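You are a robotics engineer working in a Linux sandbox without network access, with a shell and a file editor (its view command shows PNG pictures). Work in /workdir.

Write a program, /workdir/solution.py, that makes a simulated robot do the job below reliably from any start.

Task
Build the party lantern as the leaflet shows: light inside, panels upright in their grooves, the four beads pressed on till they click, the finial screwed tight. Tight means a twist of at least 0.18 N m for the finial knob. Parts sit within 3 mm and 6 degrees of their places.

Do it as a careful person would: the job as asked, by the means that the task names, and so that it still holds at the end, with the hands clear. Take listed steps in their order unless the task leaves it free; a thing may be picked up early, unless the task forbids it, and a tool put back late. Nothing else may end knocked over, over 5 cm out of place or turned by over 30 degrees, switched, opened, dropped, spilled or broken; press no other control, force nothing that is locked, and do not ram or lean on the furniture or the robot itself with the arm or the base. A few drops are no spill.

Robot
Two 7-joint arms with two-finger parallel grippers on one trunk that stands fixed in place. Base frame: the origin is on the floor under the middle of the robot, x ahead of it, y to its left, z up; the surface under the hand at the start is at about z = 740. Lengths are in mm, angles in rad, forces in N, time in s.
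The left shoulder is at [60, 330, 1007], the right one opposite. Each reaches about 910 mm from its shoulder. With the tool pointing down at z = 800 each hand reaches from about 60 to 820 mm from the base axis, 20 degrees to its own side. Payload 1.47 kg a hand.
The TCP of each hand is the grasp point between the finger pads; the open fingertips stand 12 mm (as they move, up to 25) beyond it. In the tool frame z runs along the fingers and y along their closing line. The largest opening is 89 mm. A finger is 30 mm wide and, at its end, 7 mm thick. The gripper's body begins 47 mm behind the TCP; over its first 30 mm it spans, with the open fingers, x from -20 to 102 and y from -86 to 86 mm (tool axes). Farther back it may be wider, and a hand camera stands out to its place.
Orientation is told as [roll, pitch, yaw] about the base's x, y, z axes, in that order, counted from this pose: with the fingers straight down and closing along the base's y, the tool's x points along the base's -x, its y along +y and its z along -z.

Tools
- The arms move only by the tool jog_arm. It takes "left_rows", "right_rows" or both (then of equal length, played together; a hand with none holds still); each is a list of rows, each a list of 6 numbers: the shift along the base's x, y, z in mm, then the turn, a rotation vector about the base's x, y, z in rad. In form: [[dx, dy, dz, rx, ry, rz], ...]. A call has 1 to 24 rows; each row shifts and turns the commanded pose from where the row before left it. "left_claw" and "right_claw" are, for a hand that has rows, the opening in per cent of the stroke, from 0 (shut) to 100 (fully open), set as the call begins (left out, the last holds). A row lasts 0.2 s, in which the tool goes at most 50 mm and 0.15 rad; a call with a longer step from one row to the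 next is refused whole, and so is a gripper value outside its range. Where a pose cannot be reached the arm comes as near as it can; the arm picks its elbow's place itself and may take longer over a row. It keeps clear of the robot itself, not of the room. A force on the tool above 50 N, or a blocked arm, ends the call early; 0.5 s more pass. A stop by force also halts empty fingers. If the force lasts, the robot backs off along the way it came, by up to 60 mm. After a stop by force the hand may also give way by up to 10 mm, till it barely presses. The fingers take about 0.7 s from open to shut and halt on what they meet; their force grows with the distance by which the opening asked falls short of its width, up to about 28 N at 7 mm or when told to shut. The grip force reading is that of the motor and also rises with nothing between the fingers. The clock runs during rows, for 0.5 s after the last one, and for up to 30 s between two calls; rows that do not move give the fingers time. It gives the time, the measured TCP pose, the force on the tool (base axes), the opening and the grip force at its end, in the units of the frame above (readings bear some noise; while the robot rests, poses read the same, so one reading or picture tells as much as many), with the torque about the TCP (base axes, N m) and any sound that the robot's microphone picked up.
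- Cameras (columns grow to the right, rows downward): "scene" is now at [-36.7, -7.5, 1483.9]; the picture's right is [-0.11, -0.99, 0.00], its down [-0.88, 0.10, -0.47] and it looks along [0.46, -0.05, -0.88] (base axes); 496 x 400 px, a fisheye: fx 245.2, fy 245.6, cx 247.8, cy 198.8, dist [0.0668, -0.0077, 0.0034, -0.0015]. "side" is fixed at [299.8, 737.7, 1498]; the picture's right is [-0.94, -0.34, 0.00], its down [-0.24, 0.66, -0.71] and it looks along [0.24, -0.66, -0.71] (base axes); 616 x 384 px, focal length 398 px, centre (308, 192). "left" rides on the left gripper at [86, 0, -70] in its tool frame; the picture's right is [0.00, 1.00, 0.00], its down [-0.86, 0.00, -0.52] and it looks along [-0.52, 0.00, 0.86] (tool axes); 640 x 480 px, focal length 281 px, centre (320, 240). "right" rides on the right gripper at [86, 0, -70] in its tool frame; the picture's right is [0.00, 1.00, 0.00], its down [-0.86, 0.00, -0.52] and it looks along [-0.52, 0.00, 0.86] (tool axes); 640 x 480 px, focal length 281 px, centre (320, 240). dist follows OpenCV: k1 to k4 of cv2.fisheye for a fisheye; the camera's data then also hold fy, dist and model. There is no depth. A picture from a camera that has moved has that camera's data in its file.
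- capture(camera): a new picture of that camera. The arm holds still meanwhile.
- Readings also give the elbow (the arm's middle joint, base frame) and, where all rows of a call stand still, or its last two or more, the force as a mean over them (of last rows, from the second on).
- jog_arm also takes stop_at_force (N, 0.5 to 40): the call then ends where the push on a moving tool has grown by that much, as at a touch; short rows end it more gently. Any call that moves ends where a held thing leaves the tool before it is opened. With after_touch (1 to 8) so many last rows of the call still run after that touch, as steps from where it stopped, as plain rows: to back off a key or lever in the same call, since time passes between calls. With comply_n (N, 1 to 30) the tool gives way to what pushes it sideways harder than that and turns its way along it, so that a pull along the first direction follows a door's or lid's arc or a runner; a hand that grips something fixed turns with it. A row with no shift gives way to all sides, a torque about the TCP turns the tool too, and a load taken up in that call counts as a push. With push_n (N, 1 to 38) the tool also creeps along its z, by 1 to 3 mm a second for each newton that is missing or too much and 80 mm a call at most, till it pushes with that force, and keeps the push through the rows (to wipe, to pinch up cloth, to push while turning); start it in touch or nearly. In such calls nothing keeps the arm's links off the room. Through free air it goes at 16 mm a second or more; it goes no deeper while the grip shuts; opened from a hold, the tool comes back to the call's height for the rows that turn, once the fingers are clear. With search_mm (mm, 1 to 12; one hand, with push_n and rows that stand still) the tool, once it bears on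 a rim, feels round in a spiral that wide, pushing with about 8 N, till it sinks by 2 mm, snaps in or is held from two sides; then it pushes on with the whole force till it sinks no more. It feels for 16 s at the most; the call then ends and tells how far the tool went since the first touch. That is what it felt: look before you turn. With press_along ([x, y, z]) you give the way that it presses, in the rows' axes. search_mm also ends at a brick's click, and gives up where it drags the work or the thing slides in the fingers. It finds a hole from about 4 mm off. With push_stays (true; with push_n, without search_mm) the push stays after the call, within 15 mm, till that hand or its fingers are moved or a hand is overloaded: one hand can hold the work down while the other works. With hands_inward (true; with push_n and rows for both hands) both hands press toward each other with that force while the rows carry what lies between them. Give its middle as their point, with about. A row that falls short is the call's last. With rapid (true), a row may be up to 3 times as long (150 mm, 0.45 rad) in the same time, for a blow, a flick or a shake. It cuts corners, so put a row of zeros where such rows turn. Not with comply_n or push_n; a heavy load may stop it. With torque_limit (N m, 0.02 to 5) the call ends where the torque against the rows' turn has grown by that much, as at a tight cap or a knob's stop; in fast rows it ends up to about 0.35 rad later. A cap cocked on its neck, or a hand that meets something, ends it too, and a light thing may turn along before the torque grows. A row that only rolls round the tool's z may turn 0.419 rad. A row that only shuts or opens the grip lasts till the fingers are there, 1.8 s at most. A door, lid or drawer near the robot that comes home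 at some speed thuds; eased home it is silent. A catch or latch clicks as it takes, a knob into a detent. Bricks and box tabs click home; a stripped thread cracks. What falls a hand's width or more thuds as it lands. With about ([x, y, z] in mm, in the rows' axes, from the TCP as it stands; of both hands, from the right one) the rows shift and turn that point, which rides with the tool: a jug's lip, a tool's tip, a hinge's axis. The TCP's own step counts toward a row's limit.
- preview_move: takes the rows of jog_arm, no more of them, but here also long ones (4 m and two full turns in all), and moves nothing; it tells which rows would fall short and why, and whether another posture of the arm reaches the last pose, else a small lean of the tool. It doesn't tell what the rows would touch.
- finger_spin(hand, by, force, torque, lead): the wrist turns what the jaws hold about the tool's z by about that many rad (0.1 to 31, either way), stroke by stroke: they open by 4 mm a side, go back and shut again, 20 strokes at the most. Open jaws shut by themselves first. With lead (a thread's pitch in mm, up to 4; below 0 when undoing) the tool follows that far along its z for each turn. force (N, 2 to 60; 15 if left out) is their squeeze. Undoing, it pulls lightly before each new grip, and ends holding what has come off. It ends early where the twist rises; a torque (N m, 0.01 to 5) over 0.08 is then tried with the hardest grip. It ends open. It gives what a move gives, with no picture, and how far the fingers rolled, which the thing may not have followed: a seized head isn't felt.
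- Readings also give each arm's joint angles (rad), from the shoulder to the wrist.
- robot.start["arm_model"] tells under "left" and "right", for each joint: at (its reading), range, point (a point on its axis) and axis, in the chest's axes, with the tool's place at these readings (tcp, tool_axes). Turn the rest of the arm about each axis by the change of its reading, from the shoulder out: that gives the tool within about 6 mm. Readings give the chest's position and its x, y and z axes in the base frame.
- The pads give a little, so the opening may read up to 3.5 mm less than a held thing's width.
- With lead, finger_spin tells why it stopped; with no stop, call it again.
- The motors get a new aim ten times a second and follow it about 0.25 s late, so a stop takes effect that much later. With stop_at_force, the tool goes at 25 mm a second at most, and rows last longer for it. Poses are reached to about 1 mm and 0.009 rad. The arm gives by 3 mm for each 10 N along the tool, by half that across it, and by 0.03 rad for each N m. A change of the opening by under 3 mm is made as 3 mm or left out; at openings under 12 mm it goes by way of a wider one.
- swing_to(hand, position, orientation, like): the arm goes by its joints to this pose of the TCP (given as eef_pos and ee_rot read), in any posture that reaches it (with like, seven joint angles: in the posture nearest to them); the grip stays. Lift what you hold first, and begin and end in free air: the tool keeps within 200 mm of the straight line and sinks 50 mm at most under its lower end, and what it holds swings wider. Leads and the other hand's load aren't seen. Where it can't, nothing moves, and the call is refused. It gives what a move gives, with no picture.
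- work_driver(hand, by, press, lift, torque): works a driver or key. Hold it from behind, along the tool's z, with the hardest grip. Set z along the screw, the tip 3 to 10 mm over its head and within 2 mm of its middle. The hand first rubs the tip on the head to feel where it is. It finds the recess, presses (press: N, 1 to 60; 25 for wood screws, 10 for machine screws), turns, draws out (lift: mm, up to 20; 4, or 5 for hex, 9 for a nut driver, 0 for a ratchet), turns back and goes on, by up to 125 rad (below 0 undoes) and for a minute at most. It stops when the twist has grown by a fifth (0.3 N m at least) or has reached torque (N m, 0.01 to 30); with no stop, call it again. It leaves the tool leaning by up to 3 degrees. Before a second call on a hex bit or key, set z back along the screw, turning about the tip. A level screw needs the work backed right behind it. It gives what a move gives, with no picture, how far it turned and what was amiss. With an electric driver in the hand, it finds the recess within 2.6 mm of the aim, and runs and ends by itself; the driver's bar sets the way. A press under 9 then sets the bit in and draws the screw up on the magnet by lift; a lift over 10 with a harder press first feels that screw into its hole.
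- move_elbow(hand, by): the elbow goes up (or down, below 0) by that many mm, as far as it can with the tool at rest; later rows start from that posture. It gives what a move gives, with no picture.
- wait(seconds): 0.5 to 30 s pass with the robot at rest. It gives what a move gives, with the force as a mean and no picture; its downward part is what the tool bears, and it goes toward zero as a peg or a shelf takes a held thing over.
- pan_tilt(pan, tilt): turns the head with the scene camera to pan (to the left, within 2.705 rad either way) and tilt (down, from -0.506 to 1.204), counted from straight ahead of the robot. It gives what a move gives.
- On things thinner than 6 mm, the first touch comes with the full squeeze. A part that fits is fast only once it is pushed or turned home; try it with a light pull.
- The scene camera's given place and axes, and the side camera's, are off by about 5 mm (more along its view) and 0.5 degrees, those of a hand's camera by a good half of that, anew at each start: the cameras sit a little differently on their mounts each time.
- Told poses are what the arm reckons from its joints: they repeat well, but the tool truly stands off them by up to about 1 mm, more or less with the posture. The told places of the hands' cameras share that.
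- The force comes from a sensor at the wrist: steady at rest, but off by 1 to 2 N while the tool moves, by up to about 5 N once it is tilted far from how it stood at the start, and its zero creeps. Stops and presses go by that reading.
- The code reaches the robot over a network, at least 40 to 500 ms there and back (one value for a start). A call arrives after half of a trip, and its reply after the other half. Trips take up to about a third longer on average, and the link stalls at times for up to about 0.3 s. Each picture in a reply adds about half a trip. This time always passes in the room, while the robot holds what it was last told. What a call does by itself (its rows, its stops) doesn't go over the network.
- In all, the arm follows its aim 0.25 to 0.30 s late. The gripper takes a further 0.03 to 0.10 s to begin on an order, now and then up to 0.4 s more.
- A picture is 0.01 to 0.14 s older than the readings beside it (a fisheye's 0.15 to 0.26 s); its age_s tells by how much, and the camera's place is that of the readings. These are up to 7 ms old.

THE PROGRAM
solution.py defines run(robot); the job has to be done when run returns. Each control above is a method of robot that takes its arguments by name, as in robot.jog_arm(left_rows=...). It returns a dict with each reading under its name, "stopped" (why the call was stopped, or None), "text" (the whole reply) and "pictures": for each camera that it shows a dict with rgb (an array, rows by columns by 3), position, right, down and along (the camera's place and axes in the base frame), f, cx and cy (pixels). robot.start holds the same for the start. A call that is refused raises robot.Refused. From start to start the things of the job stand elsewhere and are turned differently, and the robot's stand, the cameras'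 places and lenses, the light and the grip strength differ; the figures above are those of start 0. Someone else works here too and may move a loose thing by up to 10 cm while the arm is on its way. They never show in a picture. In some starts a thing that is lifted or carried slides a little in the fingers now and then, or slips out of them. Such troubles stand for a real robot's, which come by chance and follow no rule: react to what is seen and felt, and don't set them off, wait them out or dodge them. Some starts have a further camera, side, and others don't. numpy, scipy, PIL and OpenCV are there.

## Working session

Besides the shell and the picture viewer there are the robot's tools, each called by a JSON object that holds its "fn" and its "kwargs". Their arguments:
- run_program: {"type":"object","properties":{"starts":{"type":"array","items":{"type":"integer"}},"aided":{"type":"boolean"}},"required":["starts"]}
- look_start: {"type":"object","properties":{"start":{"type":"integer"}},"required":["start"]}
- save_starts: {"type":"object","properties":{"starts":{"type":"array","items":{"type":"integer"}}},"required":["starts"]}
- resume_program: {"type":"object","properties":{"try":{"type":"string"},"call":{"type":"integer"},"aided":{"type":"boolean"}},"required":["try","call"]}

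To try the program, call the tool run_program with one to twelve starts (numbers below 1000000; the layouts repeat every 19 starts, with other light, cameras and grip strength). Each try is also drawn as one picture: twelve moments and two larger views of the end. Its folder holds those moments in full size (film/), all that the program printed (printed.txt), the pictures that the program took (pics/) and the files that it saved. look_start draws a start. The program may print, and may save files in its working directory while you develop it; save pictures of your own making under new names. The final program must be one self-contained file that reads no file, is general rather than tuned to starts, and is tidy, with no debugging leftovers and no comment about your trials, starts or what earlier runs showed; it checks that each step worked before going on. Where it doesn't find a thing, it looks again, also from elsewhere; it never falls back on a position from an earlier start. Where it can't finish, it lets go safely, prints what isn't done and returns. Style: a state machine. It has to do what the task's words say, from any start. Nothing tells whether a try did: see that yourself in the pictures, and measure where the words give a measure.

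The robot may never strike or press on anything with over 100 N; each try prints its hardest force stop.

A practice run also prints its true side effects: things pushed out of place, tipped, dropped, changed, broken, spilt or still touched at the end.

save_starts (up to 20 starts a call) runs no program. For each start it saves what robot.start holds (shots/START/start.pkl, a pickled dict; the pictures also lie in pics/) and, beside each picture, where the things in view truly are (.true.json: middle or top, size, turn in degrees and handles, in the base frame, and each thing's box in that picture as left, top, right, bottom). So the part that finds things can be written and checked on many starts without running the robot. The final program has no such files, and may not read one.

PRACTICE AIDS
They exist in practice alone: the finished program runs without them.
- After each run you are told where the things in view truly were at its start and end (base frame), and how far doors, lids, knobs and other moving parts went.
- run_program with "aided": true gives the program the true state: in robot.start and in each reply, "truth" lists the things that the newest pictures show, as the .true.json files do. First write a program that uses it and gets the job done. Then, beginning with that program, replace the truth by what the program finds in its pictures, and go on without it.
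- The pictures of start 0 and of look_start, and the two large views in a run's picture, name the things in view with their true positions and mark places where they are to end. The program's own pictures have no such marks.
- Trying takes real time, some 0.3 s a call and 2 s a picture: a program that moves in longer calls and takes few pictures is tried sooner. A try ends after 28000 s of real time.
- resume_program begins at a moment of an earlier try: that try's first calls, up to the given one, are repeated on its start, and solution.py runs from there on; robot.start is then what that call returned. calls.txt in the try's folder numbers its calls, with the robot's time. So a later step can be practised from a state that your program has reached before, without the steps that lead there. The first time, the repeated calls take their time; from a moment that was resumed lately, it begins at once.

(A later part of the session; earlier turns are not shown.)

```bash
cd /workdir && cat src/f_scene.py src/g_plan.py
```

```text
# ------------------------------------------------------------------ the scene

Sighting = namedtuple("Sighting", "colour kind fit")


class Thing:
    """A loose part; it is sure once its height and tilt are known well enough to take it."""

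    def __init__(self, kind, at, sure):
        self.kind, self.pose, self.sure = kind, at, sure
        self.failed = []        # the arms and tool poses with which it could not be taken

    @property
    def middle(self):
        return apply(self.pose, self.kind.shape.middle)


def grid(centre, radius, step=4.0):
    """Level points around a centre, at the mat's height."""
    offsets = np.mgrid[-radius:radius + 1:step, -radius:radius + 1:step].reshape(2, -1).T
    offsets = offsets[np.hypot(*offsets.T) <= radius]
    return np.c_[offsets + centre[:2], np.full(len(offsets), MAT)]


class Scene:
    """Where the lantern, the loose parts and the things around them are."""

    SEEN, FOUND = 0.42, 0.5         # the support that confirms a known thing, and a new one

    def __init__(self):
        self.base, self.mat = upright((500, 0, MAT)), None
        self.built, self.lantern = [], BASE.shape
        self.fixtures, self.loose = [], []

    def bodies(self, without=None):
        return ([(self.lantern, self.base), *self.fixtures]
                + [(thing.kind.shape, thing.pose) for thing in self.loose if thing is not without])

    def missing(self, kind):
        return kind.count > sum(item.kind is kind for item in self.built + self.loose)

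    def add_to_lantern(self, step):
        self.built.append(step)
        self.lantern = joined([(BASE.shape, np.eye(4))] + [(kind.shape, place) for kind, place in self.built])

    # ---- the ground

    def beyond_mat(self, points):
        """How far the points lie outside the mat's outline; below 0 inside."""
        if self.mat is None:
            return np.full(len(points), -np.inf)
        over = np.abs(apply(inverse(self.mat), points)[:, :2] - MAT_MIDDLE) - MAT_HALF + MAT_CORNER
        return np.linalg.norm(np.maximum(over, 0), axis=1) + np.minimum(over.max(1), 0) - MAT_CORNER

    def ground(self, points, margin=0.0):
        return np.where(self.beyond_mat(points) < margin, MAT, TABLE)

    def headroom(self, shape, at, margin=0.0):
        points = apply(at, shape.wire)
        return float((points[:, 2] - self.ground(points, margin)).min())

    def spots(self, centre, radius):
        """Points on the mat and the table around a centre."""
        spots = grid(centre, radius)
        spots[:, 2] = self.ground(spots)
        return spots[self.beyond_mat(spots) < 220]

    def levels(self, point):
        """The heights that the ground may have under a point; near the mat's edge there are two."""
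        return {float(self.ground(point[None], margin)[0]) for margin in (-12, 12)}

    @staticmethod
    def at_rest(kind, at, level):
        """The nearest pose in which the part stands or lies on level ground."""
        middle, ups = apply(at, kind.shape.middle), []
        for rest, _ in kind.rests:
            for twin in kind.twins(at) if kind.period else [kind.twins(at)[0]]:
                ups.append((rotation_onto(twin[:3, :3] @ rest[2, :3], Z), twin))
        lean, twin = min(ups, key=lambda item: np.linalg.norm(item[0]))
        at = pose(middle, turn(lean) @ twin[:3, :3]) @ pose(-kind.shape.middle)
        return raised(at, level - apply(at, kind.shape.corners)[:, 2].min())

    def stands_on_mat(self, kind, at):
        return (tilt_of(at) < 0.01 and abs(at[2, 3] - MAT) < 1.5
                and self.beyond_mat(apply(at, kind.shape.corners)).max() < 0)

    def has_room(self, shape, at):
        """Whether no known body takes up this place."""
        inner = apply(at, [centre for centre, _ in shape.balls])
        return all(clearance(shape, at, other, there, 1.0) > -3 and other.distance(apply(inverse(there), inner), 1.0) > 0
                   for other, there in self.bodies() if other not in HOLDERS.values())

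    # ---- finding and following things

    def fit_resting(self, kind, guess, pictures, others):
        """Fits a loose part, level on the ground unless the pictures speak against that."""
        free = Fit(kind.shape, guess, pictures, [5, 5, 4, 0.2, 0.2, 0.2], others)
        if 0.3 < free.support < 0.75:
            free = Fit(kind.shape, free.pose, pictures, [5, 5, 4, 0.2, 0.2, 0.2], others)
        rests = [(Fit(kind.shape, self.at_rest(kind, at, level), pictures, [4, 4, 0.3, 0.002, 0.002, 0.2], others), level)
                 for at in (guess, free.pose) for level in self.levels(apply(at, kind.shape.middle))]
        flat, level = max(rests, key=lambda item: item[0].support)
        free.support -= 0.06 + 0.1 * max(0.0, -0.7 - self.headroom(kind.shape, free.pose, -6))
        if flat.support < free.support:
            return free
        flat.pose = self.at_rest(kind, flat.pose, level)
        return flat

    def identify(self, kind, guess, pictures, others, evidence):
        """The best fit near a guess, with how well the colours agree with it and its kind."""
        if kind not in KNOBS:
            fit = self.fit_resting(kind, guess, pictures, others)
            return Sighting(evidence.score(kind, fit.pose)[0], kind, fit)
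        middle = apply(guess, kind.shape.middle)
        patches = Patches(evidence, middle)
        guesses = [(knob, patches.centred(knob.shape, at)) for knob in KNOBS for at in knob.ways_to_lie(middle)]
        guesses.sort(key=lambda item: -patches.compare(item[0].shape, item[1])[0])
        fits = [(knob, self.fit_resting(knob, at, pictures, others)) for knob, at in [(kind, guess), *guesses[:4]]]
        return max((Sighting(patches.compare(knob.shape, fit.pose)[0], knob, fit) for knob, fit in fits),
                   key=lambda seen: seen.colour + seen.fit.support)

    def sightings(self, kind, pictures, spots, thing=None):
        """Parts of the kind on the spots, and where the thing was last, the surest first."""
        others = self.bodies(thing)
        evidence = Evidence(pictures, others)
        guesses = evidence.search(kind, spots, 0.35, 2 if thing else kind.count + 4) + ([thing.pose] if thing else [])
        found = [self.identify(kind, guess, pictures, others, evidence) for guess in guesses]
        for g, s in zip(guesses, found): note("candidate", s.kind.name, g, s.fit.pose, s.fit.support, s.fit.count, s.colour)  #dev
        return sorted((seen for seen in found if seen.fit.support > self.SEEN and seen.colour > 0.35
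                       and seen.fit.count > 20), key=lambda seen: -seen.fit.support - 0.5 * seen.colour)

    def find(self, kinds, pictures, spots):
        """Adds missing parts that the pictures show."""
        for sought in kinds:
            for _, kind, fit in self.sightings(sought, pictures, spots) if self.missing(sought) else ():
                if fit.support > self.FOUND and self.missing(kind) and self.has_room(kind.shape, fit.pose):
                    sure = fit.support > 0.65 and self.stands_on_mat(kind, fit.pose)
                    self.loose.append(Thing(kind, fit.pose, sure))
                    note("found", kind.name, fit.pose, fit.support)  #dev

    def find_lantern(self, pictures, radius, held=()):
        """Seeks the lantern around its last place by the widest part on its top."""
        kind, place = [(BASE, np.eye(4)), *(step for step in self.built if step.kind in (FRAME, LARGE_ROOF))][-1]
        others, spots = [*self.bodies()[1:], *held], grid(self.base[:3, 3], radius) + place[:3, 3]
        fits = [Fit(self.lantern, BASE.nearest(at @ inverse(place), self.base), pictures,
                    [8, 8, 4, 0.01, 0.01, 0.1], others, reaches=(12, 8, 5, 3, 2))
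                for at in Evidence(pictures, others).search(kind, spots, 0.2, 4)]
        note("find lantern", *[item for fit in fits for item in (fit.pose, fit.support)])  #dev
        best = max(fits, key=lambda fit: fit.support, default=None)
        if best is None or best.support < self.FOUND:
            return False
        self.base = upright((*best.pose[:2, 3], MAT), yaw_of(best.pose))
        return True

    def find_store(self, pictures):
        """Finds the rows of posts and panels, which also tell where the mat lies."""
        others = self.bodies()
        spots = grid(self.base[:3, 3], 420, 6.0)
        fits = [Fit(STORE.shape, guess, pictures, [6, 6, 0.5, 0.002, 0.002, 0.04], others)
                for guess in Evidence(pictures, others).search(STORE, spots, most=3)]
        note("store", *[item for fit in fits for item in (fit.pose, fit.support)])  #dev
        best = max(fits, key=lambda fit: fit.support, default=None)
        if best is None or best.support < 0.35:
            return False
        self.mat = upright((*best.pose[:2, 3], MAT), yaw_of(best.pose))
        self.fixtures += [(HOLDERS[kind], self.mat @ place) for kind, place in STORED]
        self.loose += [Thing(kind, self.mat @ place, True) for kind, place in STORED]
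        return True

    def find_leaflet(self, pictures):
        spots = grid(self.base[:3, 3], 480, 8.0) + Z * (TABLE - MAT)
        for at in Evidence(pictures, self.bodies()).search(LEAFLET, spots, 0.55, 1):
            self.fixtures.append((LEAFLET.shape, at))
            note("leaflet", at)  #dev

    def track(self, thing, picture):
        """Follows a loose part into a new picture; gives whether it is still about there."""
        fit = Fit(thing.kind.shape, thing.pose, [picture], [3, 3, 0.4, 0.001, 0.001, 0.1], self.bodies(thing))
        note("track", thing.kind.name, fit.pose, fit.support, fit.count, "moved", apart(fit.pose, thing.pose))  #dev
        if fit.support > self.SEEN:
            thing.pose = raised(fit.pose, thing.pose[2, 3] - fit.pose[2, 3])
        return fit.support > self.SEEN

    def fit_held(self, kind, held, picture):
        """Fits a part in the fingers; it may have slid there, and a long one may have swung."""
        tool, others, long = picture.tool, self.bodies(), kind in (POST, PANEL)

        def fitted(guess, swing):
            spread = [1, 0.4, 1, 0.004, swing if long else 1e-4, 0.004]
            return Fit(kind.shape, guess, [picture], spread, others, tool[:3, :3], (5, 4, 3, 2))

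        still = fitted(tool @ held, 0.005)
        note("held", inverse(tool) @ still.pose, still.support, still.level_support, still.count)  #dev
        if still.support + still.level_support > 1.45:
            return still
        slips = np.mgrid[-3:3.1, -10:40, -0.48:0.49:0.015] if long else np.mgrid[-1:1.1, -4:13, 0:1]
        slips = slips.reshape(3, -1).T      # across, down and swing
        pivot = tool @ pose(Z * (tip_reach(picture.opening) - 10))
        poses = np.tile(pivot, (len(slips), 1, 1))
        poses[:, :3, :3] = tool[:3, :3] @ Rotation.from_rotvec(slips[:, 2:] * Y).as_matrix()
        poses[:, :3, 3] += slips[:, :2] @ (unit(np.cross(tool[:3, 1], Z)), -Z)
        poses = poses @ inverse(pivot) @ tool @ held
        scores = level_scores(picture, kind.shape, still.pose, [*others, *picture.hand()], poses)
        upward = 0.04 * np.maximum(-slips[:, 1], 0)
        scores -= np.abs(slips) @ (0.02, 0.003, 0.25) + upward
        fits = [(0.0, still)]
        for straight in [True] * 3 + [False] * 12 * long:
            index = np.where(straight & (np.abs(slips[:, 2]) > 1e-6), -2, scores).argmax()
            doubt = upward[index] + (0.12 if straight else 0.22)
            fits.append((doubt, fitted(poses[index], 0.005 if straight else 0.02)))
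            scores[(np.abs(slips - slips[index]) < (4, 2.5, 0.03)).all(1)] = -1
        best = max(fits, key=lambda item: item[1].support + item[1].level_support - item[0])[1]
        if best is not still: note("slid", inverse(tool) @ best.pose, best.support, best.level_support, best.count)  #dev
        return best

    def track_lantern(self, pictures, held=()):
        guess = upright((*self.base[:2, 3], MAT), yaw_of(self.base))
        fit = Fit(self.lantern, guess, pictures, [2, 2, 0.6, 0.002, 0.002, 0.02], [*self.bodies()[1:], *held],
                  reaches=(6, 4, 3, 2))
        note("lantern", fit.pose, fit.support, fit.count)  #dev
        if fit.support > self.SEEN:
            self.base = fit.pose
        return fit.support > self.SEEN


class Obstacles:
    """Bodies to keep clear of."""

    def __init__(self, bodies):
        self.bodies = bodies
        corners = [apply(at, shape.corners) for shape, at in bodies]
        self.lows, self.highs = np.array([c.min(0) for c in corners]), np.array([c.max(0) for c in corners])

    def room(self, bodies, limit):
        """How near the bodies come to any obstacle, up to limit."""
        least = limit
        for shape, at in bodies:
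            corners = apply(at, shape.corners)
            near = ((self.lows < corners.max(0) + limit) & (self.highs > corners.min(0) - limit)).all(1)
            for index in np.flatnonzero(near):
                least = min(least, clearance(shape, at, *self.bodies[index], limit))
        return least


# ------------------------------------------------------------------ planning

GAP = 14.0          # how much wider than a part the fingers open
HOVER = 8.0         # a part is lined up this far above the lantern's top

Hold = namedtuple("Hold", "cost lean tool")         # tool is the tool's pose in the part's frame
End = namedtuple("End", "cost part lift")           # a part's pose, left or reached by a straight lift
Plan = namedtuple("Plan", "arm seen hold pick put seats")       # seen: the part's pose when it was planned


@functools.lru_cache(maxsize=None)
def holds_of(kind):
    """The ways to hold a kind of part; the first has the tool on the part's axis."""
    grip, holds = GRIPS[kind], []
    fingers, rest = hand_shapes(round(grip.width + 3))
    for lean in np.radians([0, 10, 20, 30] + [45, 60, 70, 80, 90] * (len(kind.rests) > 1)):
        pads = [(edge, bite) for edge in (0, 4, 8) for bite in (grip.bite, 5)]
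        if not lean:
            pads = [(edge, grip.bite) for edge in ((0,) if kind.period else (0, -8, 8))]
        for side in (1, -1) if lean else (1,):
            axes = turn(Y * side * lean) @ DOWN
            for touch in np.array(grip.touches, float):
                for edge, bite in pads:
                    tool = pose(touch + axes @ (side * edge, 0, bite - tip_reach(grip.width)), axes)
                    cost = 0.05 * abs(edge) + 0.1 * (grip.bite - bite) + np.abs(touch - grip.touches[0]) @ (0.02, 0, 0.07)
                    if (clearance(fingers, tool, kind.shape, np.eye(4), 2) > 0.7
                            and clearance(rest, tool, kind.shape, np.eye(4), 5) > 3):
                        holds.append(Hold(cost, lean, tool))
    return holds


class Planner:
    """Chooses an arm and a hold for a part, and ways through the air."""

    def __init__(self, scene, arms):
        self.scene, self.arms, self.working = scene, arms, None

    def hand_over_to(self, arm):
        """Makes this the working arm, once the other one is out of the way."""
        for other in self.arms:
            if other is not arm:
                self.park(other)
        if arm.wound and not arm.load:
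            self.park(arm)
        self.working = arm

    def park(self, arm):
        if apart(arm.tool, arm.parking()) > 20 or arm.wound:
            self.working = arm
            if arm.follow(self.route(arm, arm.parking(), arm.opening)):
                raise Trouble(f"the {arm.side} arm was stopped: {arm.stopped}")
            arm.swing_to_parking()

    def obstacles(self, without=None):
        return Obstacles(self.scene.bodies(without))

    def crowding(self, arm, tool, width, obstacles):
        """How cramped the hand is on its way straight down to this pose; infinite if it has no room."""
        fingers, rest = hand_shapes(round(width + GAP))
        if (self.scene.headroom(hand_shapes(round(width))[0], tool, 1.5) < 0.6
                or self.scene.headroom(fingers, tool, 1.5) < 0.6 or self.scene.headroom(rest, tool, 3) < 6):
            return math.inf
        way = [raised(tool, height) for height in (0, 15, 35, 70)]
        near = obstacles.room([(fingers, at) for at in way], 7)
        if near < 0.6:
            return math.inf
        far = obstacles.room([(rest, at) for at in way] + [(FOREARM, arm.forearm(tool))], 15)
        return math.inf if far < 4 else float(3 * ramp(near, 7, 0) + 3 * ramp(far, 15, 3))

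    @staticmethod
    def ranked(arm, hold, ends):
        """The ends that the arm reaches with this hold, the easiest first, as (cost, end)."""
        costs = [(end.cost + arm.strain(end.part @ hold.tool), end) for end in ends
                 if arm.span(raised(end.part, end.lift) @ hold.tool) <= arm.SPAN]
        return sorted((item for item in costs if item[0] < math.inf), key=lambda item: item[0])

    def easiest(self, arm, hold, ranked, width, obstacles, banned):
        best = (math.inf, None)
        for cost, end in ranked:
            tool = end.part @ hold.tool
            if cost >= best[0]:
                break
            if not any(other is arm and np.less(gap_between(tool, at), (40, 0.2)).all() for other, at in banned):
                best = min(best, (cost + self.crowding(arm, tool, width, obstacles), end), key=lambda item: item[0])
        return best

    def transfer(self, thing, holds, puts, seats):
        """The easiest plan that takes the thing to one of puts(hold), or None."""
        kind, obstacles, queue, banned = thing.kind, self.obstacles(thing), [], list(thing.failed)
        top, width = apply(thing.pose, kind.shape.corners)[:, 2].max(), GRIPS[kind].width
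        fingers = hand_shapes(round(width + GAP))[0]
        skews = (0.0, 0.2, -0.2, 0.4, -0.4) if kind in KNOBS and tilt_of(thing.pose) > 1 else (0.0,)
        twins = [(8 * abs(skew), upright(thing.middle, skew) @ shifted(twin, -thing.middle))    # the fingers square it
                 for twin in kind.twins(thing.pose) if abs(twin[2, 1]) < 0.6 for skew in skews]
        for hold in holds:
            picks = [End(cost, twin, max(45.0, top + 20 - apply(twin @ hold.tool, fingers.corners)[:, 2].min()))
                     for cost, twin in twins if (twin @ hold.tool)[2, 2] < -0.4]
            for arm in self.arms:
                ends = [self.ranked(arm, hold, picks)]
                ends.append(self.ranked(arm, hold, puts(hold)) if ends[0] else [])
                if all(ends):
                    own = hold._replace(cost=hold.cost + 0.5 * (arm is not self.working))
                    queue.append((own.cost + ends[0][0][0] + ends[1][0][0], len(queue), arm, own, ends, None))
        heapq.heapify(queue)
        while queue and len(banned) < 20:
            cost, order, arm, hold, ends, plan = heapq.heappop(queue)
            if plan is None:
                pick = self.easiest(arm, hold, ends[0], width, obstacles, banned)
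                put = self.easiest(arm, hold, ends[1], width, obstacles, banned) if pick[1] else pick
                if put[1]:
                    plan = Plan(arm, thing.pose, hold, pick[1], put[1], seats)
                    heapq.heappush(queue, (hold.cost + pick[0] + put[0], order, arm, hold, ends, plan))
                continue
            self.hand_over_to(arm)
            beyond = self.beyond_reach(plan)
            note("plan", kind.name, arm.side, cost, "lean", math.degrees(hold.lean), hold.cost, plan.pick.part @ hold.tool, plan.put.part @ hold.tool, "ok" if beyond is None else "no")  #dev
            if beyond is None:
                return plan
            banned.append((arm, beyond))
            queue = [item[:5] + (None,) for item in queue] + [(cost, order, arm, hold, ends, None)]
            heapq.heapify(queue)
        return None

    @staticmethod
    def beyond_reach(plan):
        """Asks the robot; gives the first of the plan's two tool poses that it can't reach."""
        arm, way = plan.arm, []
        at, twist = arm.aim, arm.twist
        for end in (plan.pick, plan.put):
            tool = end.part @ plan.hold.tool
            hover = raised(tool, end.lift)
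            level = max(at[2, 3], hover[2, 3])
            sweep = arm.sweep(raised(at, level - at[2, 3]), raised(hover, level - hover[2, 3]), twist, 6)
            way += [*map(arm.within_reach, sweep), hover, tool, hover]
            if not arm.can_follow(way):
                return tool
            at, twist = hover, arm.twist_of(hover)
        return None

    def free_spots(self, thing, most=5):
        """Roomy places on the mat, well apart from each other, each with a cost for being near the table's edge."""
        scene, obstacles = self.scene, self.obstacles(thing)
        spots = grid(apply(scene.mat, (*MAT_MIDDLE, 0)), 400, 25.0)
        room = -scene.beyond_mat(spots) + 10
        for low, high in zip(obstacles.lows, obstacles.highs):
            outside = np.maximum(low - spots, spots - high)[:, :2].clip(0)
            room = np.minimum(room, np.linalg.norm(outside, axis=1))
        costs = 2 * ramp(apply(inverse(scene.mat), spots)[:, 0], MAT_MIDDLE[0], MAT_MIDDLE[0] - MAT_HALF[0])
        worth = np.minimum(room, 90) - 0.03 * np.linalg.norm(spots - thing.middle, axis=1) - 15 * costs
        chosen = []
        for index in np.argsort(-worth):
            if (len(chosen) < most and room[index] > thing.kind.shape.high[0] + 20
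                    and all(np.linalg.norm(spots[index] - spot) > 70 for _, spot in chosen)):
                chosen.append((costs[index], spots[index]))
        return chosen

    def set_downs(self, kind, hold, spots, poses):
        """Ends that leave the part on one of the spots, turned as one of the poses; both come with costs."""
        fingers, ends = hand_shapes(round(GRIPS[kind].width))[0], []
        for cost, at in poses:
            foot = apply(at, kind.shape.corners)[:, 2].min()
            drop = max(0.0, foot + 1.5 - apply(at @ hold.tool, fingers.corners)[:, 2].min())
            if drop < 5 and (at @ hold.tool)[2, 2] < -0.4:
                ends += [End(cost + risk + 0.3 * drop, upright(spot + Z * (drop - foot), yaw) @ at, 40.0)
                         for risk, spot in spots for yaw in np.arange(0, FULL, FULL / 12)]
        return ends

    def to_lantern(self, thing, place):
        kind, scene = thing.kind, self.scene
        lift = scene.lantern.high[2] + HOVER - place[2, 3]
        ends = [End(0.0, twin, lift) for twin in kind.twins(scene.base @ place)]
        holds = [hold for hold in holds_of(kind) if hold.lean < (0.8 if kind is POST else 0.55)]
        return self.transfer(thing, holds[:1] if kind is FINIAL else holds, lambda hold: ends, True)

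    def to_its_foot(self, thing):
        """Stands the part on a free spot; a squat one rights itself from a slant."""
        kind, spots = thing.kind, self.free_spots(thing)
        slants = (0.0,) if kind.period else (0.0, 0.17, -0.17, 0.32, -0.32, 0.47, -0.47)
        poses = [(5 * abs(slant), pose(axes=turn(Y * slant))) for slant in slants]
        return self.transfer(thing, holds_of(kind), lambda hold: self.set_downs(kind, hold, spots, poses), False)

    def to_a_better_place(self, thing):
        """Lays the part on a free spot as it lies now, but turned another way."""
        kind, spots = thing.kind, self.free_spots(thing)
        poses = [(0.0, pose(axes=turn(Y * side * QUARTER))) for side in (1, -1)]
        return self.transfer(thing, holds_of(kind), lambda hold: self.set_downs(kind, hold, spots, poses), False)

    def pull(self):
        """An arm and a shift of the lantern that bring its top well into reach, or None if there is no need."""
        scene, others = self.scene, Obstacles(self.scene.bodies()[1:])
        top = raised(scene.base @ STEPS[-1].place, 2 * HOVER) @ holds_of(FINIAL)[0].tool
        arm = min(self.arms, key=lambda arm: arm.span(top))
        if arm.span(top) < arm.SPAN - 10:
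            return None
        ways = [-heading(arm.bearing(top) + skew) for skew in (0, 0.4, -0.4, 0.8, -0.8)]
        shifts = [way * next((d for d in range(10, 150, 5) if arm.span(shifted(top, way * d)) < arm.SPAN - 24), 150)
                  for way in ways]
        return arm, min(shifts, key=lambda shift: np.linalg.norm(shift)
                        - 4 * others.room([(scene.lantern, shifted(scene.base, shift))], 10))

    def tips_at(self, point):
        """An arm and a pose with its shut fingertips at the point, as upright as the reach allows."""
        options = []
        for arm in self.arms:
            outward = unit((point - arm.shoulder) * (1, 1, 0))
            for lean in (np.cross(outward, Z) * angle for angle in np.radians([0, 5, 10, 15, 20, 30])):
                tool = arm.posed(point + turn(lean) @ Z * tip_reach(0), np.clip(arm.twist, -2, 2), lean)
                options.append((arm.strain(tool) + 25 * np.linalg.norm(lean) + (arm is not self.working), arm, tool))
        return min(options, key=lambda option: option[0])[1:]

    def route(self, arm, goal, opening):
        """A way up, across and down to the goal; a long one passes higher than the lantern's top."""
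        other = next(other for other in self.arms if other is not arm)
        obstacles = Obstacles(self.scene.bodies() + [(PALM, other.tool), (FOREARM, other.forearm(other.tool))])
        carried = [*arm.load, *((shape, np.eye(4)) for shape in hand_shapes(round(opening)))]
        start = arm.aim
        floor = MAT + (self.scene.lantern.high[2] if apart(start, goal) > 130 else 15)
        wanted = 18 if apart(start, goal) > 20 or gap_between(start, goal)[1] > 0.3 else 4

        def room(tool):
            bodies = [(shape, tool @ at) for shape, at in carried]
            above = min(apply(at, shape.corners)[:, 2].min() for shape, at in bodies) - floor
            return above if above < wanted else obstacles.room(bodies + [(FOREARM, arm.forearm(tool))], 20)

        for level in np.arange(max(start[2, 3], goal[2, 3]), 1250, 20):
            first, last = (raised(at, level - at[2, 3]) for at in (start, goal))
            across = [arm.within_reach(at) for at in [first, *arm.sweep(first, last, arm.twist)]]
            if all(room(at) >= wanted for at in across[::-1]):
                rises, sinks = (int(level - at[2, 3] > 3) for at in (start, goal))
                return across[:1] * (2 * rises) + across[1:] + across[-1:] * sinks + [goal]
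        raise Trouble(f"the {arm.side} arm has no free way")

    def view(self, arm, point, height, twist):
        """A pose from which the arm's camera sees the point well, at least this high above it."""
        tool = arm.posed(point + Z * height, twist)
        obstacles, hand = self.obstacles(), hand_shapes(round(STROKE))
        for extra in range(0, 300, 15):
            at = arm.within_reach(shifted(tool, Z * extra + tool[:3, 0] * (0.45 * (height + extra) - 55)))
            if obstacles.room([(shape, at) for shape in hand], 25) >= 25:
                break
        return at
```

```bash
cd /workdir && sed -n 1,290p src/h_build.py
```

```text
# ------------------------------------------------------------------ the state machine

class Builder:
    """Each state is a method that does its share of the work and gives the next state."""

    TRIES = 14          # for each part
    HOME = 2.5          # how near a part has to be to its place
    TWIST = 0.25        # N m, for the finial

    def __init__(self, robot):
        self.robot, self.scene = robot, Scene()
        self.arms = [Arm(robot, "left"), Arm(robot, "right")]
        self.planner = Planner(self.scene, self.arms)
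        self.state, self.todo, self.tries = "begin", list(STEPS), 0
        self.unmeasured, self.views = list(self.arms), []
        self.thing = self.plan = self.lost_at = None
        self.afterwards, self.doubts, self.pulls = None, [], 0

    def run(self):
        while self.state:
            mark(self)  #dev
            try:
                self.state = getattr(self, self.state)()
            except (Trouble, self.robot.Refused) as trouble:
                print(f"{self.state}: {trouble}")
                note("TROUBLE", trouble)  #dev
                self.tries += 1
                ending = {"give_up": "finish", "finish": None}
                self.state = ending.get(self.state, "recover" if self.tries < self.TRIES + 4 else "give_up")
        left = [f"{name} ({count})" for name, count in Counter(step.kind.name for step in self.todo).items()]
        print("Not done: " + ", ".join(left + self.doubts) if left + self.doubts else "The lantern is built.")

    # ---- helpers

    @property
    def arm(self):
        return self.planner.working

    @property
    def step(self):
        return self.todo[0]

    @property
    def width(self):
        return GRIPS[self.thing.kind].width

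    @property
    def held(self):
        """The held part's pose in the tool's frame, or None."""
        return self.plan.arm.load[0][1] if self.plan and self.plan.arm.load else None

    @held.setter
    def held(self, at):
        self.plan.arm.load = [] if at is None else [(self.thing.kind.shape, at)]

    @property
    def clicked(self):
        return any(arm.clicked for arm in self.arms)

    def travel(self, arm, goal, opening=None):
        self.planner.hand_over_to(arm)
        arm.move(self.planner.route(arm, goal, max(arm.opening, opening or 0)), opening)

    def look_at(self, point, height, twist=None, arm=None):
        if arm is None:
            arm = min((arm for arm in self.arms if not arm.load),
                      key=lambda a: np.linalg.norm(point - a.shoulder) - 150 * (a is self.arm))
        if twist is None:
            twist = float(np.clip(arm.twist, -2, 2))
        self.travel(arm, self.planner.view(arm, point, height, twist), STROKE)
        return arm.look()

    def look_again(self, point, height):
        """Looks at the point from another side."""
        return self.look_at(point, height, self.arm.twist - math.copysign(1.6, self.arm.twist), self.arm)

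    def seek(self, pictures, centre, radius):
        self.scene.find((LARGE_ROOF, FRAME, SMALL_ROOF, LIGHT, POST, PANEL, BEAD, FINIAL), pictures,
                        self.scene.spots(centre, radius))

    def lose(self, thing):
        self.lost_at = thing.middle
        self.scene.loose.remove(thing)
        return "choose"

    def holding(self):
        return abs(self.plan.arm.opening - self.width) < min(5.0, 0.6 * self.width)

    def expect_held(self):
        if not self.holding():
            raise Trouble(f"the {self.thing.kind.name} has left the fingers")

    def see_held(self):
        """Takes a picture, and measures in it how the part sits in the fingers."""
        self.expect_held()
        picture = self.arm.look()
        fit = self.scene.fit_held(self.thing.kind, self.held, picture)
        if fit.support > 0.35:
            held, planned = inverse(picture.tool) @ fit.pose, inverse(self.plan.hold.tool)
            if fit.level_support < 0.3:
                held[[0, 2], 3] = self.held[[0, 2], 3]
            self.held = pose(held[:3, 3], planned[:3, :3]) if gap_between(held, planned)[1] < 0.02 else held
        return picture

    def sees_lantern(self, picture):
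        """Measures where the lantern stands, which may have been pushed."""
        scene, held = self.scene, [(shape, picture.tool @ at) for shape, at in self.arm.load]
        return scene.track_lantern([picture], held) or (scene.find_lantern([picture], 130, held)
                                                        and scene.track_lantern([picture], held))

    def pick_pose(self):
        """The pose in which the part is to be taken, moved as it has been seen to move since the plan was made."""
        return self.thing.kind.nearest(self.thing.pose, self.plan.seen) @ inverse(self.plan.seen) @ self.plan.pick.part

    def goal(self):
        """The pose in which the part is to be left."""
        if not self.plan.seats:
            return self.plan.put.part
        depth = RIMS[self.thing.kind][0]
        entry = self.scene.base @ raised(self.step.place, depth)
        return self.thing.kind.nearest(upright(entry[:3, 3] - Z * depth, yaw_of(entry)), self.plan.put.part)

    def short_by(self):
        """How far the held part is above its place."""
        return (self.plan.arm.tool @ self.held)[2, 3] - self.goal()[2, 3]

    def left_at_place(self):
        """Whether the part has been let go at its place."""
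        return (self.thing in self.scene.loose and self.plan is not None and self.plan.seats
                and apart(self.thing.pose, self.goal()) < 20)

    def let_go(self):
        """Opens the fingers and lifts them off the part."""
        arm, thing = self.arm, self.thing
        thing.pose, thing.sure, self.held = arm.tool @ self.held, False, None
        self.scene.loose.append(thing)
        arm.set_fingers(self.width + GAP)
        arm.rise()

    # ---- states: finding

    def begin(self):
        """Finds the base in the first pictures, or else by looking over the table."""
        if self.scene.find_lantern([arm.picture(self.robot.start["pictures"][arm.side]) for arm in self.arms], 400):
            return "measure"
        self.afterwards = "measure"
        return "relocate"

    def relocate(self):
        """Looks for the lantern from above, further and further from its last place."""
        scene = self.scene
        for shift in ((0, 0), (-90, 90), (-90, -90), (60, 200), (60, -200), (-150, 300), (-150, -300)):
            point = np.r_[scene.base[:2, 3] + shift, MAT]
            if scene.find_lantern([self.look_at(point, scene.lantern.high[2] + 80)], 400):
                return self.afterwards
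        self.tries += 3
        raise Trouble("the lantern is not in view")

    def measure(self):
        """Measures one arm's camera on the base, and has it look over its side of the kit."""
        scene, arm = self.scene, self.unmeasured[0]
        views, side = [], math.copysign(1, arm.twist)
        for twist in (1.9, 0.3, -1.4):
            views.append(self.look_at(scene.base[:3, 3], 195, side * twist, arm))
        if not scene.find_lantern(views[-1:], 140):
            self.tries, self.afterwards = self.tries + 1, "choose"
            return "relocate"
        base, support = calibrate(views, scene.base)
        note("calibrated", arm.side, base, support, step_between(MOUNT, views[0].mount) * [1, 1, 1, 1e3, 1e3, 1e3])  #dev
        if support < 0.5:
            raise Trouble("the views of the base don't agree")
        scene.base, arm.mount = base, views[0].mount
        views += [self.look_at(base[:3, 3] + (-60, across * arm.sign, 0), 215, None, arm) for across in (200, 380)]
        self.views += views
        self.unmeasured.remove(arm)
        return "choose"

    def take_stock(self):
        """Finds the mat, the leaflet and the parts in the pictures taken so far."""
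        scene = self.scene
        if not scene.find_store(self.views):
            self.views = [self.look_at(scene.base[:3, 3] + 230 * heading(self.tries + k * FULL / 6), 220)
                          for k in range(6)]
            raise Trouble("the posts and panels were not found")
        scene.find_leaflet(self.views)
        self.seek(self.views, apply(scene.mat, (*MAT_MIDDLE, 0)), 520)
        self.views, self.tries = [], 0
        return "choose"

    def search(self):
        """Looks where a part was last seen and, if there is no other of its kind, all over the mat and around it."""
        scene, kind = self.scene, self.step.kind
        points = [apply(scene.mat, (*(MAT_MIDDLE + (x, y)), 0)) for x in (-130, 110) for y in range(-380, 381, 190)]
        point = np.r_[(self.arm.tool[:3, 3] if self.lost_at is None else self.lost_at)[:2], MAT]
        self.lost_at = None
        while True:
            pictures = []
            for look in (self.look_at, self.look_again):
                if scene.missing(kind):
                    pictures.append(look(point, 165))
                    self.seek(pictures, point, 260)
            if any(thing.kind is kind for thing in scene.loose):
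                return "choose"
            if not points:
                self.tries += 4
                raise Trouble(f"the {kind.name} was not found")
            points.sort(key=lambda p: -np.linalg.norm(p - point))
            point = points.pop()

    def inspect(self):
        """Looks closely, from two sides, at a part that lies or leans."""
        scene, thing = self.scene, self.thing
        point = np.r_[thing.middle[:2], MAT]
        pictures = [self.look_at(point, 90), self.look_again(point, 90)]
        found = scene.sightings(thing.kind, pictures, scene.spots(point, 24), thing)
        if not found:
            self.tries += 1
            return self.lose(thing)
        thing.kind, thing.pose, thing.sure = found[0].kind, found[0].fit.pose, True
        note("inspected", thing.kind.name, thing.pose, found[0].fit.support, found[0].colour, "headroom", scene.headroom(thing.kind.shape, thing.pose))  #dev
        return "choose"

    def choose(self):
        """Picks a part for the next step, and plans how to move it."""
        if not self.todo or self.tries >= self.TRIES:
            return "give_up"
        if self.unmeasured or self.scene.mat is None:
            return "measure" if self.unmeasured else "take_stock"
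        planner, place = self.planner, self.step.place
        if self.pulls < 3 and any(step.kind is FRAME for step in self.todo) and planner.pull():
            return "draw_near"
        things = [thing for thing in self.scene.loose if thing.kind is self.step.kind]
        if not things or self.lost_at is not None:
            return "search"
        target = self.scene.base @ place
        things.sort(key=lambda t: (t is not self.thing, tilt_of(t.pose) > 0.5, abs(t.pose[0, 3] - target[0, 3])))
        for self.thing in things:
            if not self.thing.sure:
                return "inspect"
            self.plan = (planner.to_lantern(self.thing, place) or planner.to_its_foot(self.thing)
                         or planner.to_a_better_place(self.thing))
            if self.plan:
                return "approach"
        if any(thing.failed for thing in things):
            for thing in things:
                thing.failed.clear()
            return "choose"
        self.tries += 2
        raise Trouble(f"there is no way to take the {self.step.kind.name}")

    def draw_near(self):
        """Draws a base that stands too far away toward the robot, by the top of its nearest rod."""
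        scene, self.pulls = self.scene, self.pulls + 1
        arm, shift = self.planner.pull()
        rod = max(((*rod, ROD_TOP - 19 + tip_reach(5)) for rod in RODS), key=lambda p: apply(scene.base, p) @ shift)
        hover = arm.posed(apply(scene.base, rod) + Z * 45, math.copysign(QUARTER, arm.twist))
        self.travel(arm, hover, 24)
        if not self.sees_lantern(arm.look()) or apart(hover, pose(apply(scene.base, rod))) > 10:
            self.afterwards = "choose"
            return "relocate"
        arm.move([pose(apply(scene.base, rod) + Z * 45, hover[:3, :3])])
        if arm.lower(45, 6):
            raise Trouble("the fingers met something beside the rod")
        arm.set_fingers(0)
        start = arm.tool
        if arm.opening > 1.5:
            arm.follow([shifted(arm.aim, shift * share) for share in np.linspace(0.1, 1, 10)], stop_at_force=15)
        scene.base = shifted(scene.base, (arm.tool - start)[:3, 3] * (1, 1, 0))
        arm.set_fingers(24)
        arm.rise()
        self.afterwards = "choose"
        return "choose" if self.sees_lantern(arm.look()) else "relocate"

    # ---- states: taking

    def approach(self):
        """Goes above the part, and makes sure that it still is where it was."""
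        plan, thing = self.plan, self.thing
        self.travel(plan.arm, raised(plan.pick.part, plan.pick.lift) @ plan.hold.tool, self.width + GAP)
        self.tries += 1
        if not self.scene.track(thing, self.arm.look()):
            return self.lose(thing)
        distance, angle = gap_between(self.pick_pose(), plan.pick.part)
        if distance > 4 or angle > 0.15:
            thing.sure = self.scene.stands_on_mat(thing.kind, thing.pose)
            return "choose"
        return "grasp"
```

```bash
cd /workdir && sed -n 290,544p src/h_build.py; cat src/z_dev.py
```

```text
    def grasp(self):
        """Feels down around the part, closes on it and lifts it."""
        arm, plan, thing = self.arm, self.plan, self.thing
        part = self.pick_pose()
        hover = raised(part, plan.pick.lift) @ plan.hold.tool
        thing.failed.append((arm, plan.pick.part @ plan.hold.tool))
        arm.move([hover])
        if arm.lower(plan.pick.lift, 6):
            if arm.tool[2, 3] > hover[2, 3] - plan.pick.lift + 2.5:
                raise Trouble(f"the fingers met something beside the {thing.kind.name}")
            arm.follow([raised(arm.tool, 1.5)])
        if not self.scene.track(thing, arm.look()) or apart(self.pick_pose(), part) > 3.5:
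            raise Trouble(f"the {thing.kind.name} is not between the fingers")
        arm.set_fingers(0)
        if not self.holding():
            raise Trouble(f"the fingers closed to {arm.opening:.0f} mm on the {thing.kind.name}")
        held = inverse(plan.hold.tool)
        held[[0, 2], 3] = (inverse(arm.tool) @ self.pick_pose())[[0, 2], 3]
        self.held = held
        self.scene.loose.remove(thing)
        if arm.follow([raised(arm.aim, 12), raised(arm.aim, 28)], stop_at_force=20):
            raise Trouble(f"the {thing.kind.name} did not come up")
        arm.move([hover])
        thing.failed.clear()
        self.see_held()
        return "carry"

    def carry(self):
        """Takes the part to just above where it is to go."""
        for arm in self.arms:
            arm.clicked = False
        arm = self.plan.arm
        hover = raised(self.goal(), self.plan.put.lift) @ inverse(self.held)
        if self.plan.seats and arm.span(hover) > arm.SPAN + 4:
            return "take_back"
        self.travel(arm, arm.within_reach(raised(hover, 16)))
        if arm.follow([hover], stop_at_force=6):        # the part may have slid down on the way
            arm.follow([raised(arm.aim, 5)])
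        return "line_up" if self.plan.seats else "set_down"

    def take_back(self):
        self.plan = self.plan._replace(put=self.plan.pick, seats=False)
        return "carry"

    def set_down(self):
        """Leaves the part on the mat, to be taken again with a better hold."""
        arm, put = self.arm, self.plan.put
        self.see_held()
        arm.move([raised(put.part, put.lift) @ inverse(self.held)])
        if arm.lower(put.lift, 4):
            arm.follow([raised(arm.tool, 1.0)])
        self.let_go()
        self.thing.pose = self.scene.at_rest(self.thing.kind, self.thing.pose, MAT)
        return "choose"

    # ---- states: placing

    def line_up(self):
        """Brings the held part exactly over its place, as the hand's camera sees both."""
        arm = self.arm
        for _ in range(3):
            if not self.sees_lantern(self.see_held()):
                self.tries, self.afterwards = self.tries + 1, "carry"
                return "relocate" if self.tries < self.TRIES else "take_back"
            wanted = raised(self.goal(), self.plan.put.lift)
            error = step_between(arm.tool @ self.held, wanted)
            note("error", error * [1, 1, 1, 1e3, 1e3, 1e3])  #dev
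            if np.abs(error[:2]).max() > 12 or np.abs(error[3:]).max() > 0.15:
                self.tries += 1
                return "carry" if self.tries < self.TRIES else "take_back"
            arm.settle(self.held, wanted, 1.0 if self.thing.kind in (POST, PANEL, FINIAL) else 1.4)
            note("settled", step_between(arm.tool @ self.held, wanted) * [1, 1, 1, 1e3, 1e3, 1e3])  #dev
            if np.abs(error[:2]).max() < 2.5 and np.abs(error[3:]).max() < 0.025:
                break
        return "enter" if self.thing.kind is PANEL else "seat"

    def enter(self):
        """Tries a panel's corners on their grooves with a light touch, since a hard one would swing it."""
        arm, last = self.arm, np.zeros(2)
        for shift in np.array([(0, 0), (1.3, 0), (-1.3, 0), (0, 0.9), (0, -0.9), (2.4, 0), (-2.4, 0)]):
            if shift.any():
                above = raised(arm.aim, 4)
                arm.follow([above, above, shifted(above, self.goal()[:3, :2] @ (shift - last))])
            for _ in range(2):
                stopped = arm.creep(self.short_by() - RIMS[PANEL][0] + 7, 3)
                note("crept", shift, self.short_by(), arm.force, arm.torque)  #dev
                self.expect_held()
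                if not stopped:
                    return "seat"
            last = shift
        raise Trouble("the panel does not find its grooves")

    def seat(self):
        """Lowers the part till it is home, feeling for the way in where it stays on a rim."""
        arm, kind = self.arm, self.thing.kind
        for _ in range(8):
            depth = self.short_by()
            arm.lower(depth + 2.5, 6, [depth - rim for rim in RIMS[kind]])
            note("lowered", self.short_by(), arm.force)  #dev
            self.expect_held()
            if self.short_by() < (9.5 if kind in KNOBS else self.HOME):
                return {BEAD: "click", FINIAL: "screw"}.get(kind, "release")
            if kind is PANEL and self.short_by() < 8:
                return "release"    # nothing in the grooves stops it there, so it has slid in the fingers
            if self.short_by() > depth - 2:
                depth = self.short_by()
                arm.press(10, 0.4, search_mm=3)
                note("searched", self.short_by(), arm.force)  #dev
                if self.short_by() > max(depth - 2, 9.5 if kind in KNOBS else self.HOME):
                    break
        if self.tries > 1 and self.short_by() < 20 and kind not in KNOBS:
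            return "release"        # it may have slid in the fingers unseen; the check will tell
        raise Trouble(f"the {kind.name} stops {self.short_by():.0f} mm short of its place")

    def click(self):
        """Presses the bead on as hard as the fingers can hold it."""
        arm = self.arm
        if not self.clicked:
            arm.press(17, 1.6, comply_n=2)
            note("pressed", self.short_by(), arm.force, arm.clicked)  #dev
        if self.short_by() > 6 and not self.clicked:
            raise Trouble("the bead does not go onto its rod")
        self.let_go()
        return "check" if self.clicked else "press_home"

    def press_home(self):
        """Presses the bead on with the shut fingertips, harder each time, till it clicks."""
        def above():
            return self.goal()[:3, 3] + Z * (BEAD.shape.high[2] + 20)

        self.tries += 2
        point = above()
        arm, hover = self.planner.tips_at(point)
        self.travel(arm, hover, 0)
        if not self.sees_lantern(arm.look()) or np.linalg.norm(above() - point) > 8:
            return "check"
        arm.settle(np.eye(4), shifted(hover, above() - point), 1.0)
        if arm.lower(24, 4, [12]):
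            for force in (24, 31, 38):
                if not self.clicked:
                    arm.press(force, 1.6, comply_n=2)
                    note("pressed", force, arm.tool[2, 3] - hover[2, 3] + 20, arm.force, arm.clicked)  #dev
            for _ in range(5):
                if not self.clicked and 30 < np.linalg.norm(arm.force) < 46.5:
                    arm.jog([np.r_[-Z, 0, 0, 0], np.zeros(6), np.zeros(6)])
                    note("pressed more", arm.force, arm.clicked)  #dev
            arm.follow([raised(arm.aim, 20)])
        arm.rise(self.width + GAP)
        return "check"

    def screw(self):
        """Runs the finial down its thread till it bears."""
        arm, lowest = self.arm, (self.goal() @ inverse(self.held))[2, 3] - 1
        for _ in range(4):
            arm.spin(31, force=20, torque=0.08, lead=1.25)
            note("spun", self.short_by(), arm.force)  #dev
            stopped = arm.stopped
            if arm.tool[2, 3] < lowest:
                arm.move([raised(arm.aim, lowest + 2 - arm.tool[2, 3])])
            if stopped:
                break
        return "tighten"

    def tighten(self):
        """Turns the finial with the hardest grip till the twist is reached, pressing so that the lantern stays put."""
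        arm = self.arm
        for _ in range(4):
            if arm.twist < -1.8:
                arm.move(arm.sweep(arm.aim, arm.posed(arm.aim[:3, 3], -0.5), arm.twist))
            arm.set_fingers(0)
            self.expect_held()
            arm.jog([np.r_[0, 0, 0, -0.018 * Z]] * 24, torque_limit=self.TWIST, push_n=4, press_along=[0, 0, -1])
            if "torque" in str(arm.stopped):
                return "release"
            arm.set_fingers(self.width + GAP)
        self.tries += 3
        return "screw" if self.tries < self.TRIES else "give_up"

    def release(self):
        self.let_go()
        return "check"

    def check(self):
        """Looks whether the part sits in its place, from two sides if in doubt; else it is taken up again."""
        scene, thing, kind, fit = self.scene, self.thing, self.thing.kind, None
        clicked, slack = kind is BEAD and self.clicked, 5.0 if kind is FINIAL else self.HOME + 0.5
        for look in (self.arm.look, lambda: self.look_again(self.goal()[:3, 3] + Z * kind.shape.high[2], 90)):
            picture = look()
            if not self.sees_lantern(picture):
                continue
            place = kind.nearest(scene.base @ self.step.place, thing.pose)
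            fit = max((Fit(kind.shape, raised(place, height), [picture], [0.5, 0.5, 3, 0.01, 0.01, 0.02],
                           scene.bodies(thing)) for height in (0, *RIMS[kind])), key=lambda fit: fit.support)
            note("checked", inverse(place) @ fit.pose, fit.support, fit.count)  #dev
            distance, angle = gap_between(place, fit.pose)
            seen = fit.support > (0.5 if kind is FINIAL else 0.66)
            if clicked or (seen and distance < slack and angle < 0.07):
                if kind is BEAD and not clicked and self.tries < self.TRIES - 4:
                    return "press_home"
                self.doubts += ["a bead has not clicked"] * (kind is BEAD and not clicked)
                scene.loose.remove(thing)
                scene.add_to_lantern(self.todo.pop(0))
                self.tries, self.thing = 0, None
                return "choose"
        self.tries += 1
        if fit is None and self.tries < self.TRIES:
            self.afterwards = "check"
            return "relocate"
        if fit and seen:
            if kind is FINIAL:
                return "finish"     # it hangs on its thread, and lifting it would lift the roofs
            thing.pose, thing.sure = fit.pose, True
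        print(f"check: the {kind.name} is not in its place")
        return "choose"

    # ---- states: trouble and the end

    def recover(self):
        """Gets the hand clear, and goes on from what it finds between its fingers."""
        arm = self.arm
        if arm is None:
            return "choose"
        if self.held is not None:
            self.planner.working = arm = self.plan.arm
            if self.holding():
                over_place = apart(arm.tool @ self.held, self.goal()) < 20
                rise = self.plan.put.lift - self.short_by() if over_place else 30
                if not arm.follow([arm.within_reach(raised(arm.aim, max(rise, 5)))], stop_at_force=15):
                    return "carry" if self.tries < self.TRIES or not self.plan.seats else "take_back"
            self.let_go()
            return "check" if self.left_at_place() else self.lose(self.thing)
        if self.thing in self.scene.loose and apart(self.thing.pose, self.scene.base) > 90:
            self.thing.sure = False
            arm.set_fingers(max(arm.opening, self.width + GAP))
        arm.move([arm.within_reach(raised(arm.aim, np.clip(1000 - arm.aim[2, 3], 5, 70)))])
        return "check" if self.left_at_place() else "choose"

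    def give_up(self):
        """Sets down what is still held, right where it is."""
        if self.held is not None:
            self.planner.working = arm = self.plan.arm
            if self.holding():
                arm.lower(arm.tool[2, 3] - MAT, 4)
            self.let_go()
        return "finish"

    def finish(self):
        """Takes the hands away from the work."""
        for arm in self.arms:
            self.planner.park(arm)


def run(robot):
    Builder(robot).run()


# ---- development only
import pickle as _pk, time as _tm, io as _io, os as _os, base64 as _b64, traceback as _tb
_LOG = open('log.txt', 'w', buffering=1)
_KINDS = {k.name: k for k in (BASE, LIGHT, POST, PANEL, FRAME, BEAD, LARGE_ROOF, SMALL_ROOF, FINIAL, STORE, LEAFLET)}
_SHAPES = {'s:' + n: k.shape for n, k in _KINDS.items()}
_SHAPES.update({'h:' + k.name: s for k, s in HOLDERS.items()})
def _fmt(a):
    if isinstance(a, np.ndarray) and a.shape == (4, 4):
        ax = a[:3, :3] @ DOWN if a[2, 2] < -0.3 else a[:3, :3]
        return '(%.1f,%.1f,%.1f y%.1f t%.1f)' % (*a[:3, 3], math.degrees(yaw_of(ax)), math.degrees(tilt_of(ax)))
    if isinstance(a, np.ndarray): return '[' + ' '.join('%.3g' % v if abs(v) < 1 else '%.1f' % v for v in a.round(3)) + ']'
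    if isinstance(a, (float, np.floating)): return '%.2f' % a
    return str(a)
def note(*a): print('    ', *map(_fmt, a), file=_LOG)
class _P(_pk.Pickler):
    def persistent_id(s, o):
        if isinstance(o, Kind): return 'k:' + o.name
        if isinstance(o, _Robot): return 'robot'
        if isinstance(o, Shape):
            for n, x in _SHAPES.items():
                if x is o: return n
            return 'lantern'
        if isinstance(o, Picture): return 'none'
        if isinstance(o, type) and globals().get(o.__name__) is o and o is not Counter: return 'c:' + o.__name__
class _U(_pk.Unpickler):
    def persistent_load(s, i): return globals()[i[2:]] if i[:2] == 'c:' else _KINDS[i[2:]] if i[:2] == 'k:' else s.robot if i == 'robot' else _SHAPES.get(i)
_STATES = {}
def mark(b):
    r = b.robot
    print('==', b.state, 'call', r.n, 'clock %.0f' % r.clock, 'real %.0f' % (_tm.time() - r.t0), 'cpu %.0f' % _tm.process_time(), b.todo[0].kind.name if b.todo else '', len(b.todo), 'tries', b.tries, file=_LOG)
    f = _io.BytesIO(); _P(f).dump(b); _STATES[(r.n, b.state)] = f.getvalue(); _pk.dump(_STATES, open('states.pkl', 'wb'))
    if STOP(b): raise SystemExit
class _Robot:
    def __init__(s, r, n=0): s.r, s.start, s.Refused, s.n, s.clock, s.t0, s.keys, s.seen = r, r.start, r.Refused, n, 0, _tm.time(), set(r.start), {}
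    def __getattr__(s, name):
        def call(**k):
            s.n += 1
            args = {a: (_fmt(np.sum(v, 0)) + 'x%d' % len(v) if a.endswith('rows') else _fmt(v)) for a, v in k.items()}
            line = '%d %s %s' % (s.n, name, ' '.join('%s=%s' % kv for kv in args.items()))
            try: r = getattr(s.r, name)(**k)
            except Exception as e:
                print(line, 'REFUSED', e, file=_LOG); raise
            h = 'left' if 'left_rows' in k or k.get('hand') == 'left' else 'right'
            if name == 'preview_move': line += ' -> ' + r['text'][:300].replace('\n', ' ')
            elif h + '_eef_pos' in r:
                s.clock = r['clock']
                line += ' -> t%.1f %s %s F%s T%s o%.1f j7 %s' % (s.clock, _fmt(np.array(r[h + '_eef_pos'])), _fmt(np.array(r[h + '_ee_rot'])), _fmt(np.array(r[h + '_wrist_force'])), _fmt(np.array(r[h + '_ft_torque'])), r[h + '_opening'], ','.join('%.2f' % v for v in r[h + '_joint angles']))
                if r.get('stopped'): line += ' STOP ' + r['stopped'][:70]
                extra = [l for l in r['text'].split('\n') if l.strip() and not l.startswith(('clock', 'left_', 'right_', 'chest', 'head pan', 'stopped'))]
                if extra: line += ' TEXT ' + ' / '.join(extra)[:500]
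                new = {a: r[a] for a in r if a not in s.keys and a not in ('stopped', 'truth', 'text', 'pictures')}
                if new: line += ' KEYS ' + str(new)[:300]
            print(line, file=_LOG)
            if name == 'capture' and r.get('truth'):
                T = r['truth']; T = T.get('things', T) if isinstance(T, dict) else T
                rows = ['%s %s y%.1f t%.1f' % (t['name'], t.get('centre'), t.get('yaw', 0), t.get('tilt', 0)) for t in T]
                fresh = [x for x in rows if x not in s.seen]; s.seen.update(dict.fromkeys(rows))
                if fresh: print('     TRUTH', ' | '.join(fresh), file=_LOG)
            return r
        return call
def run(robot):
    if RESUME:
        n, data = RESUME
        r = _Robot(robot, n); u = _U(_io.BytesIO(_b64.b64decode(data))); u.robot = r; b = u.load()
        built, b.scene.built, b.scene.lantern = b.scene.built, [], BASE.shape
        for st in built: b.scene.add_to_lantern(st)
        PATCH(b)
    else: b = Builder(_Robot(robot))
    try: b.run()
    except SystemExit: print('stopped for development')
    except Exception:
        _tb.print_exc(file=_LOG); print(_tb.format_exc()[-700:])
```

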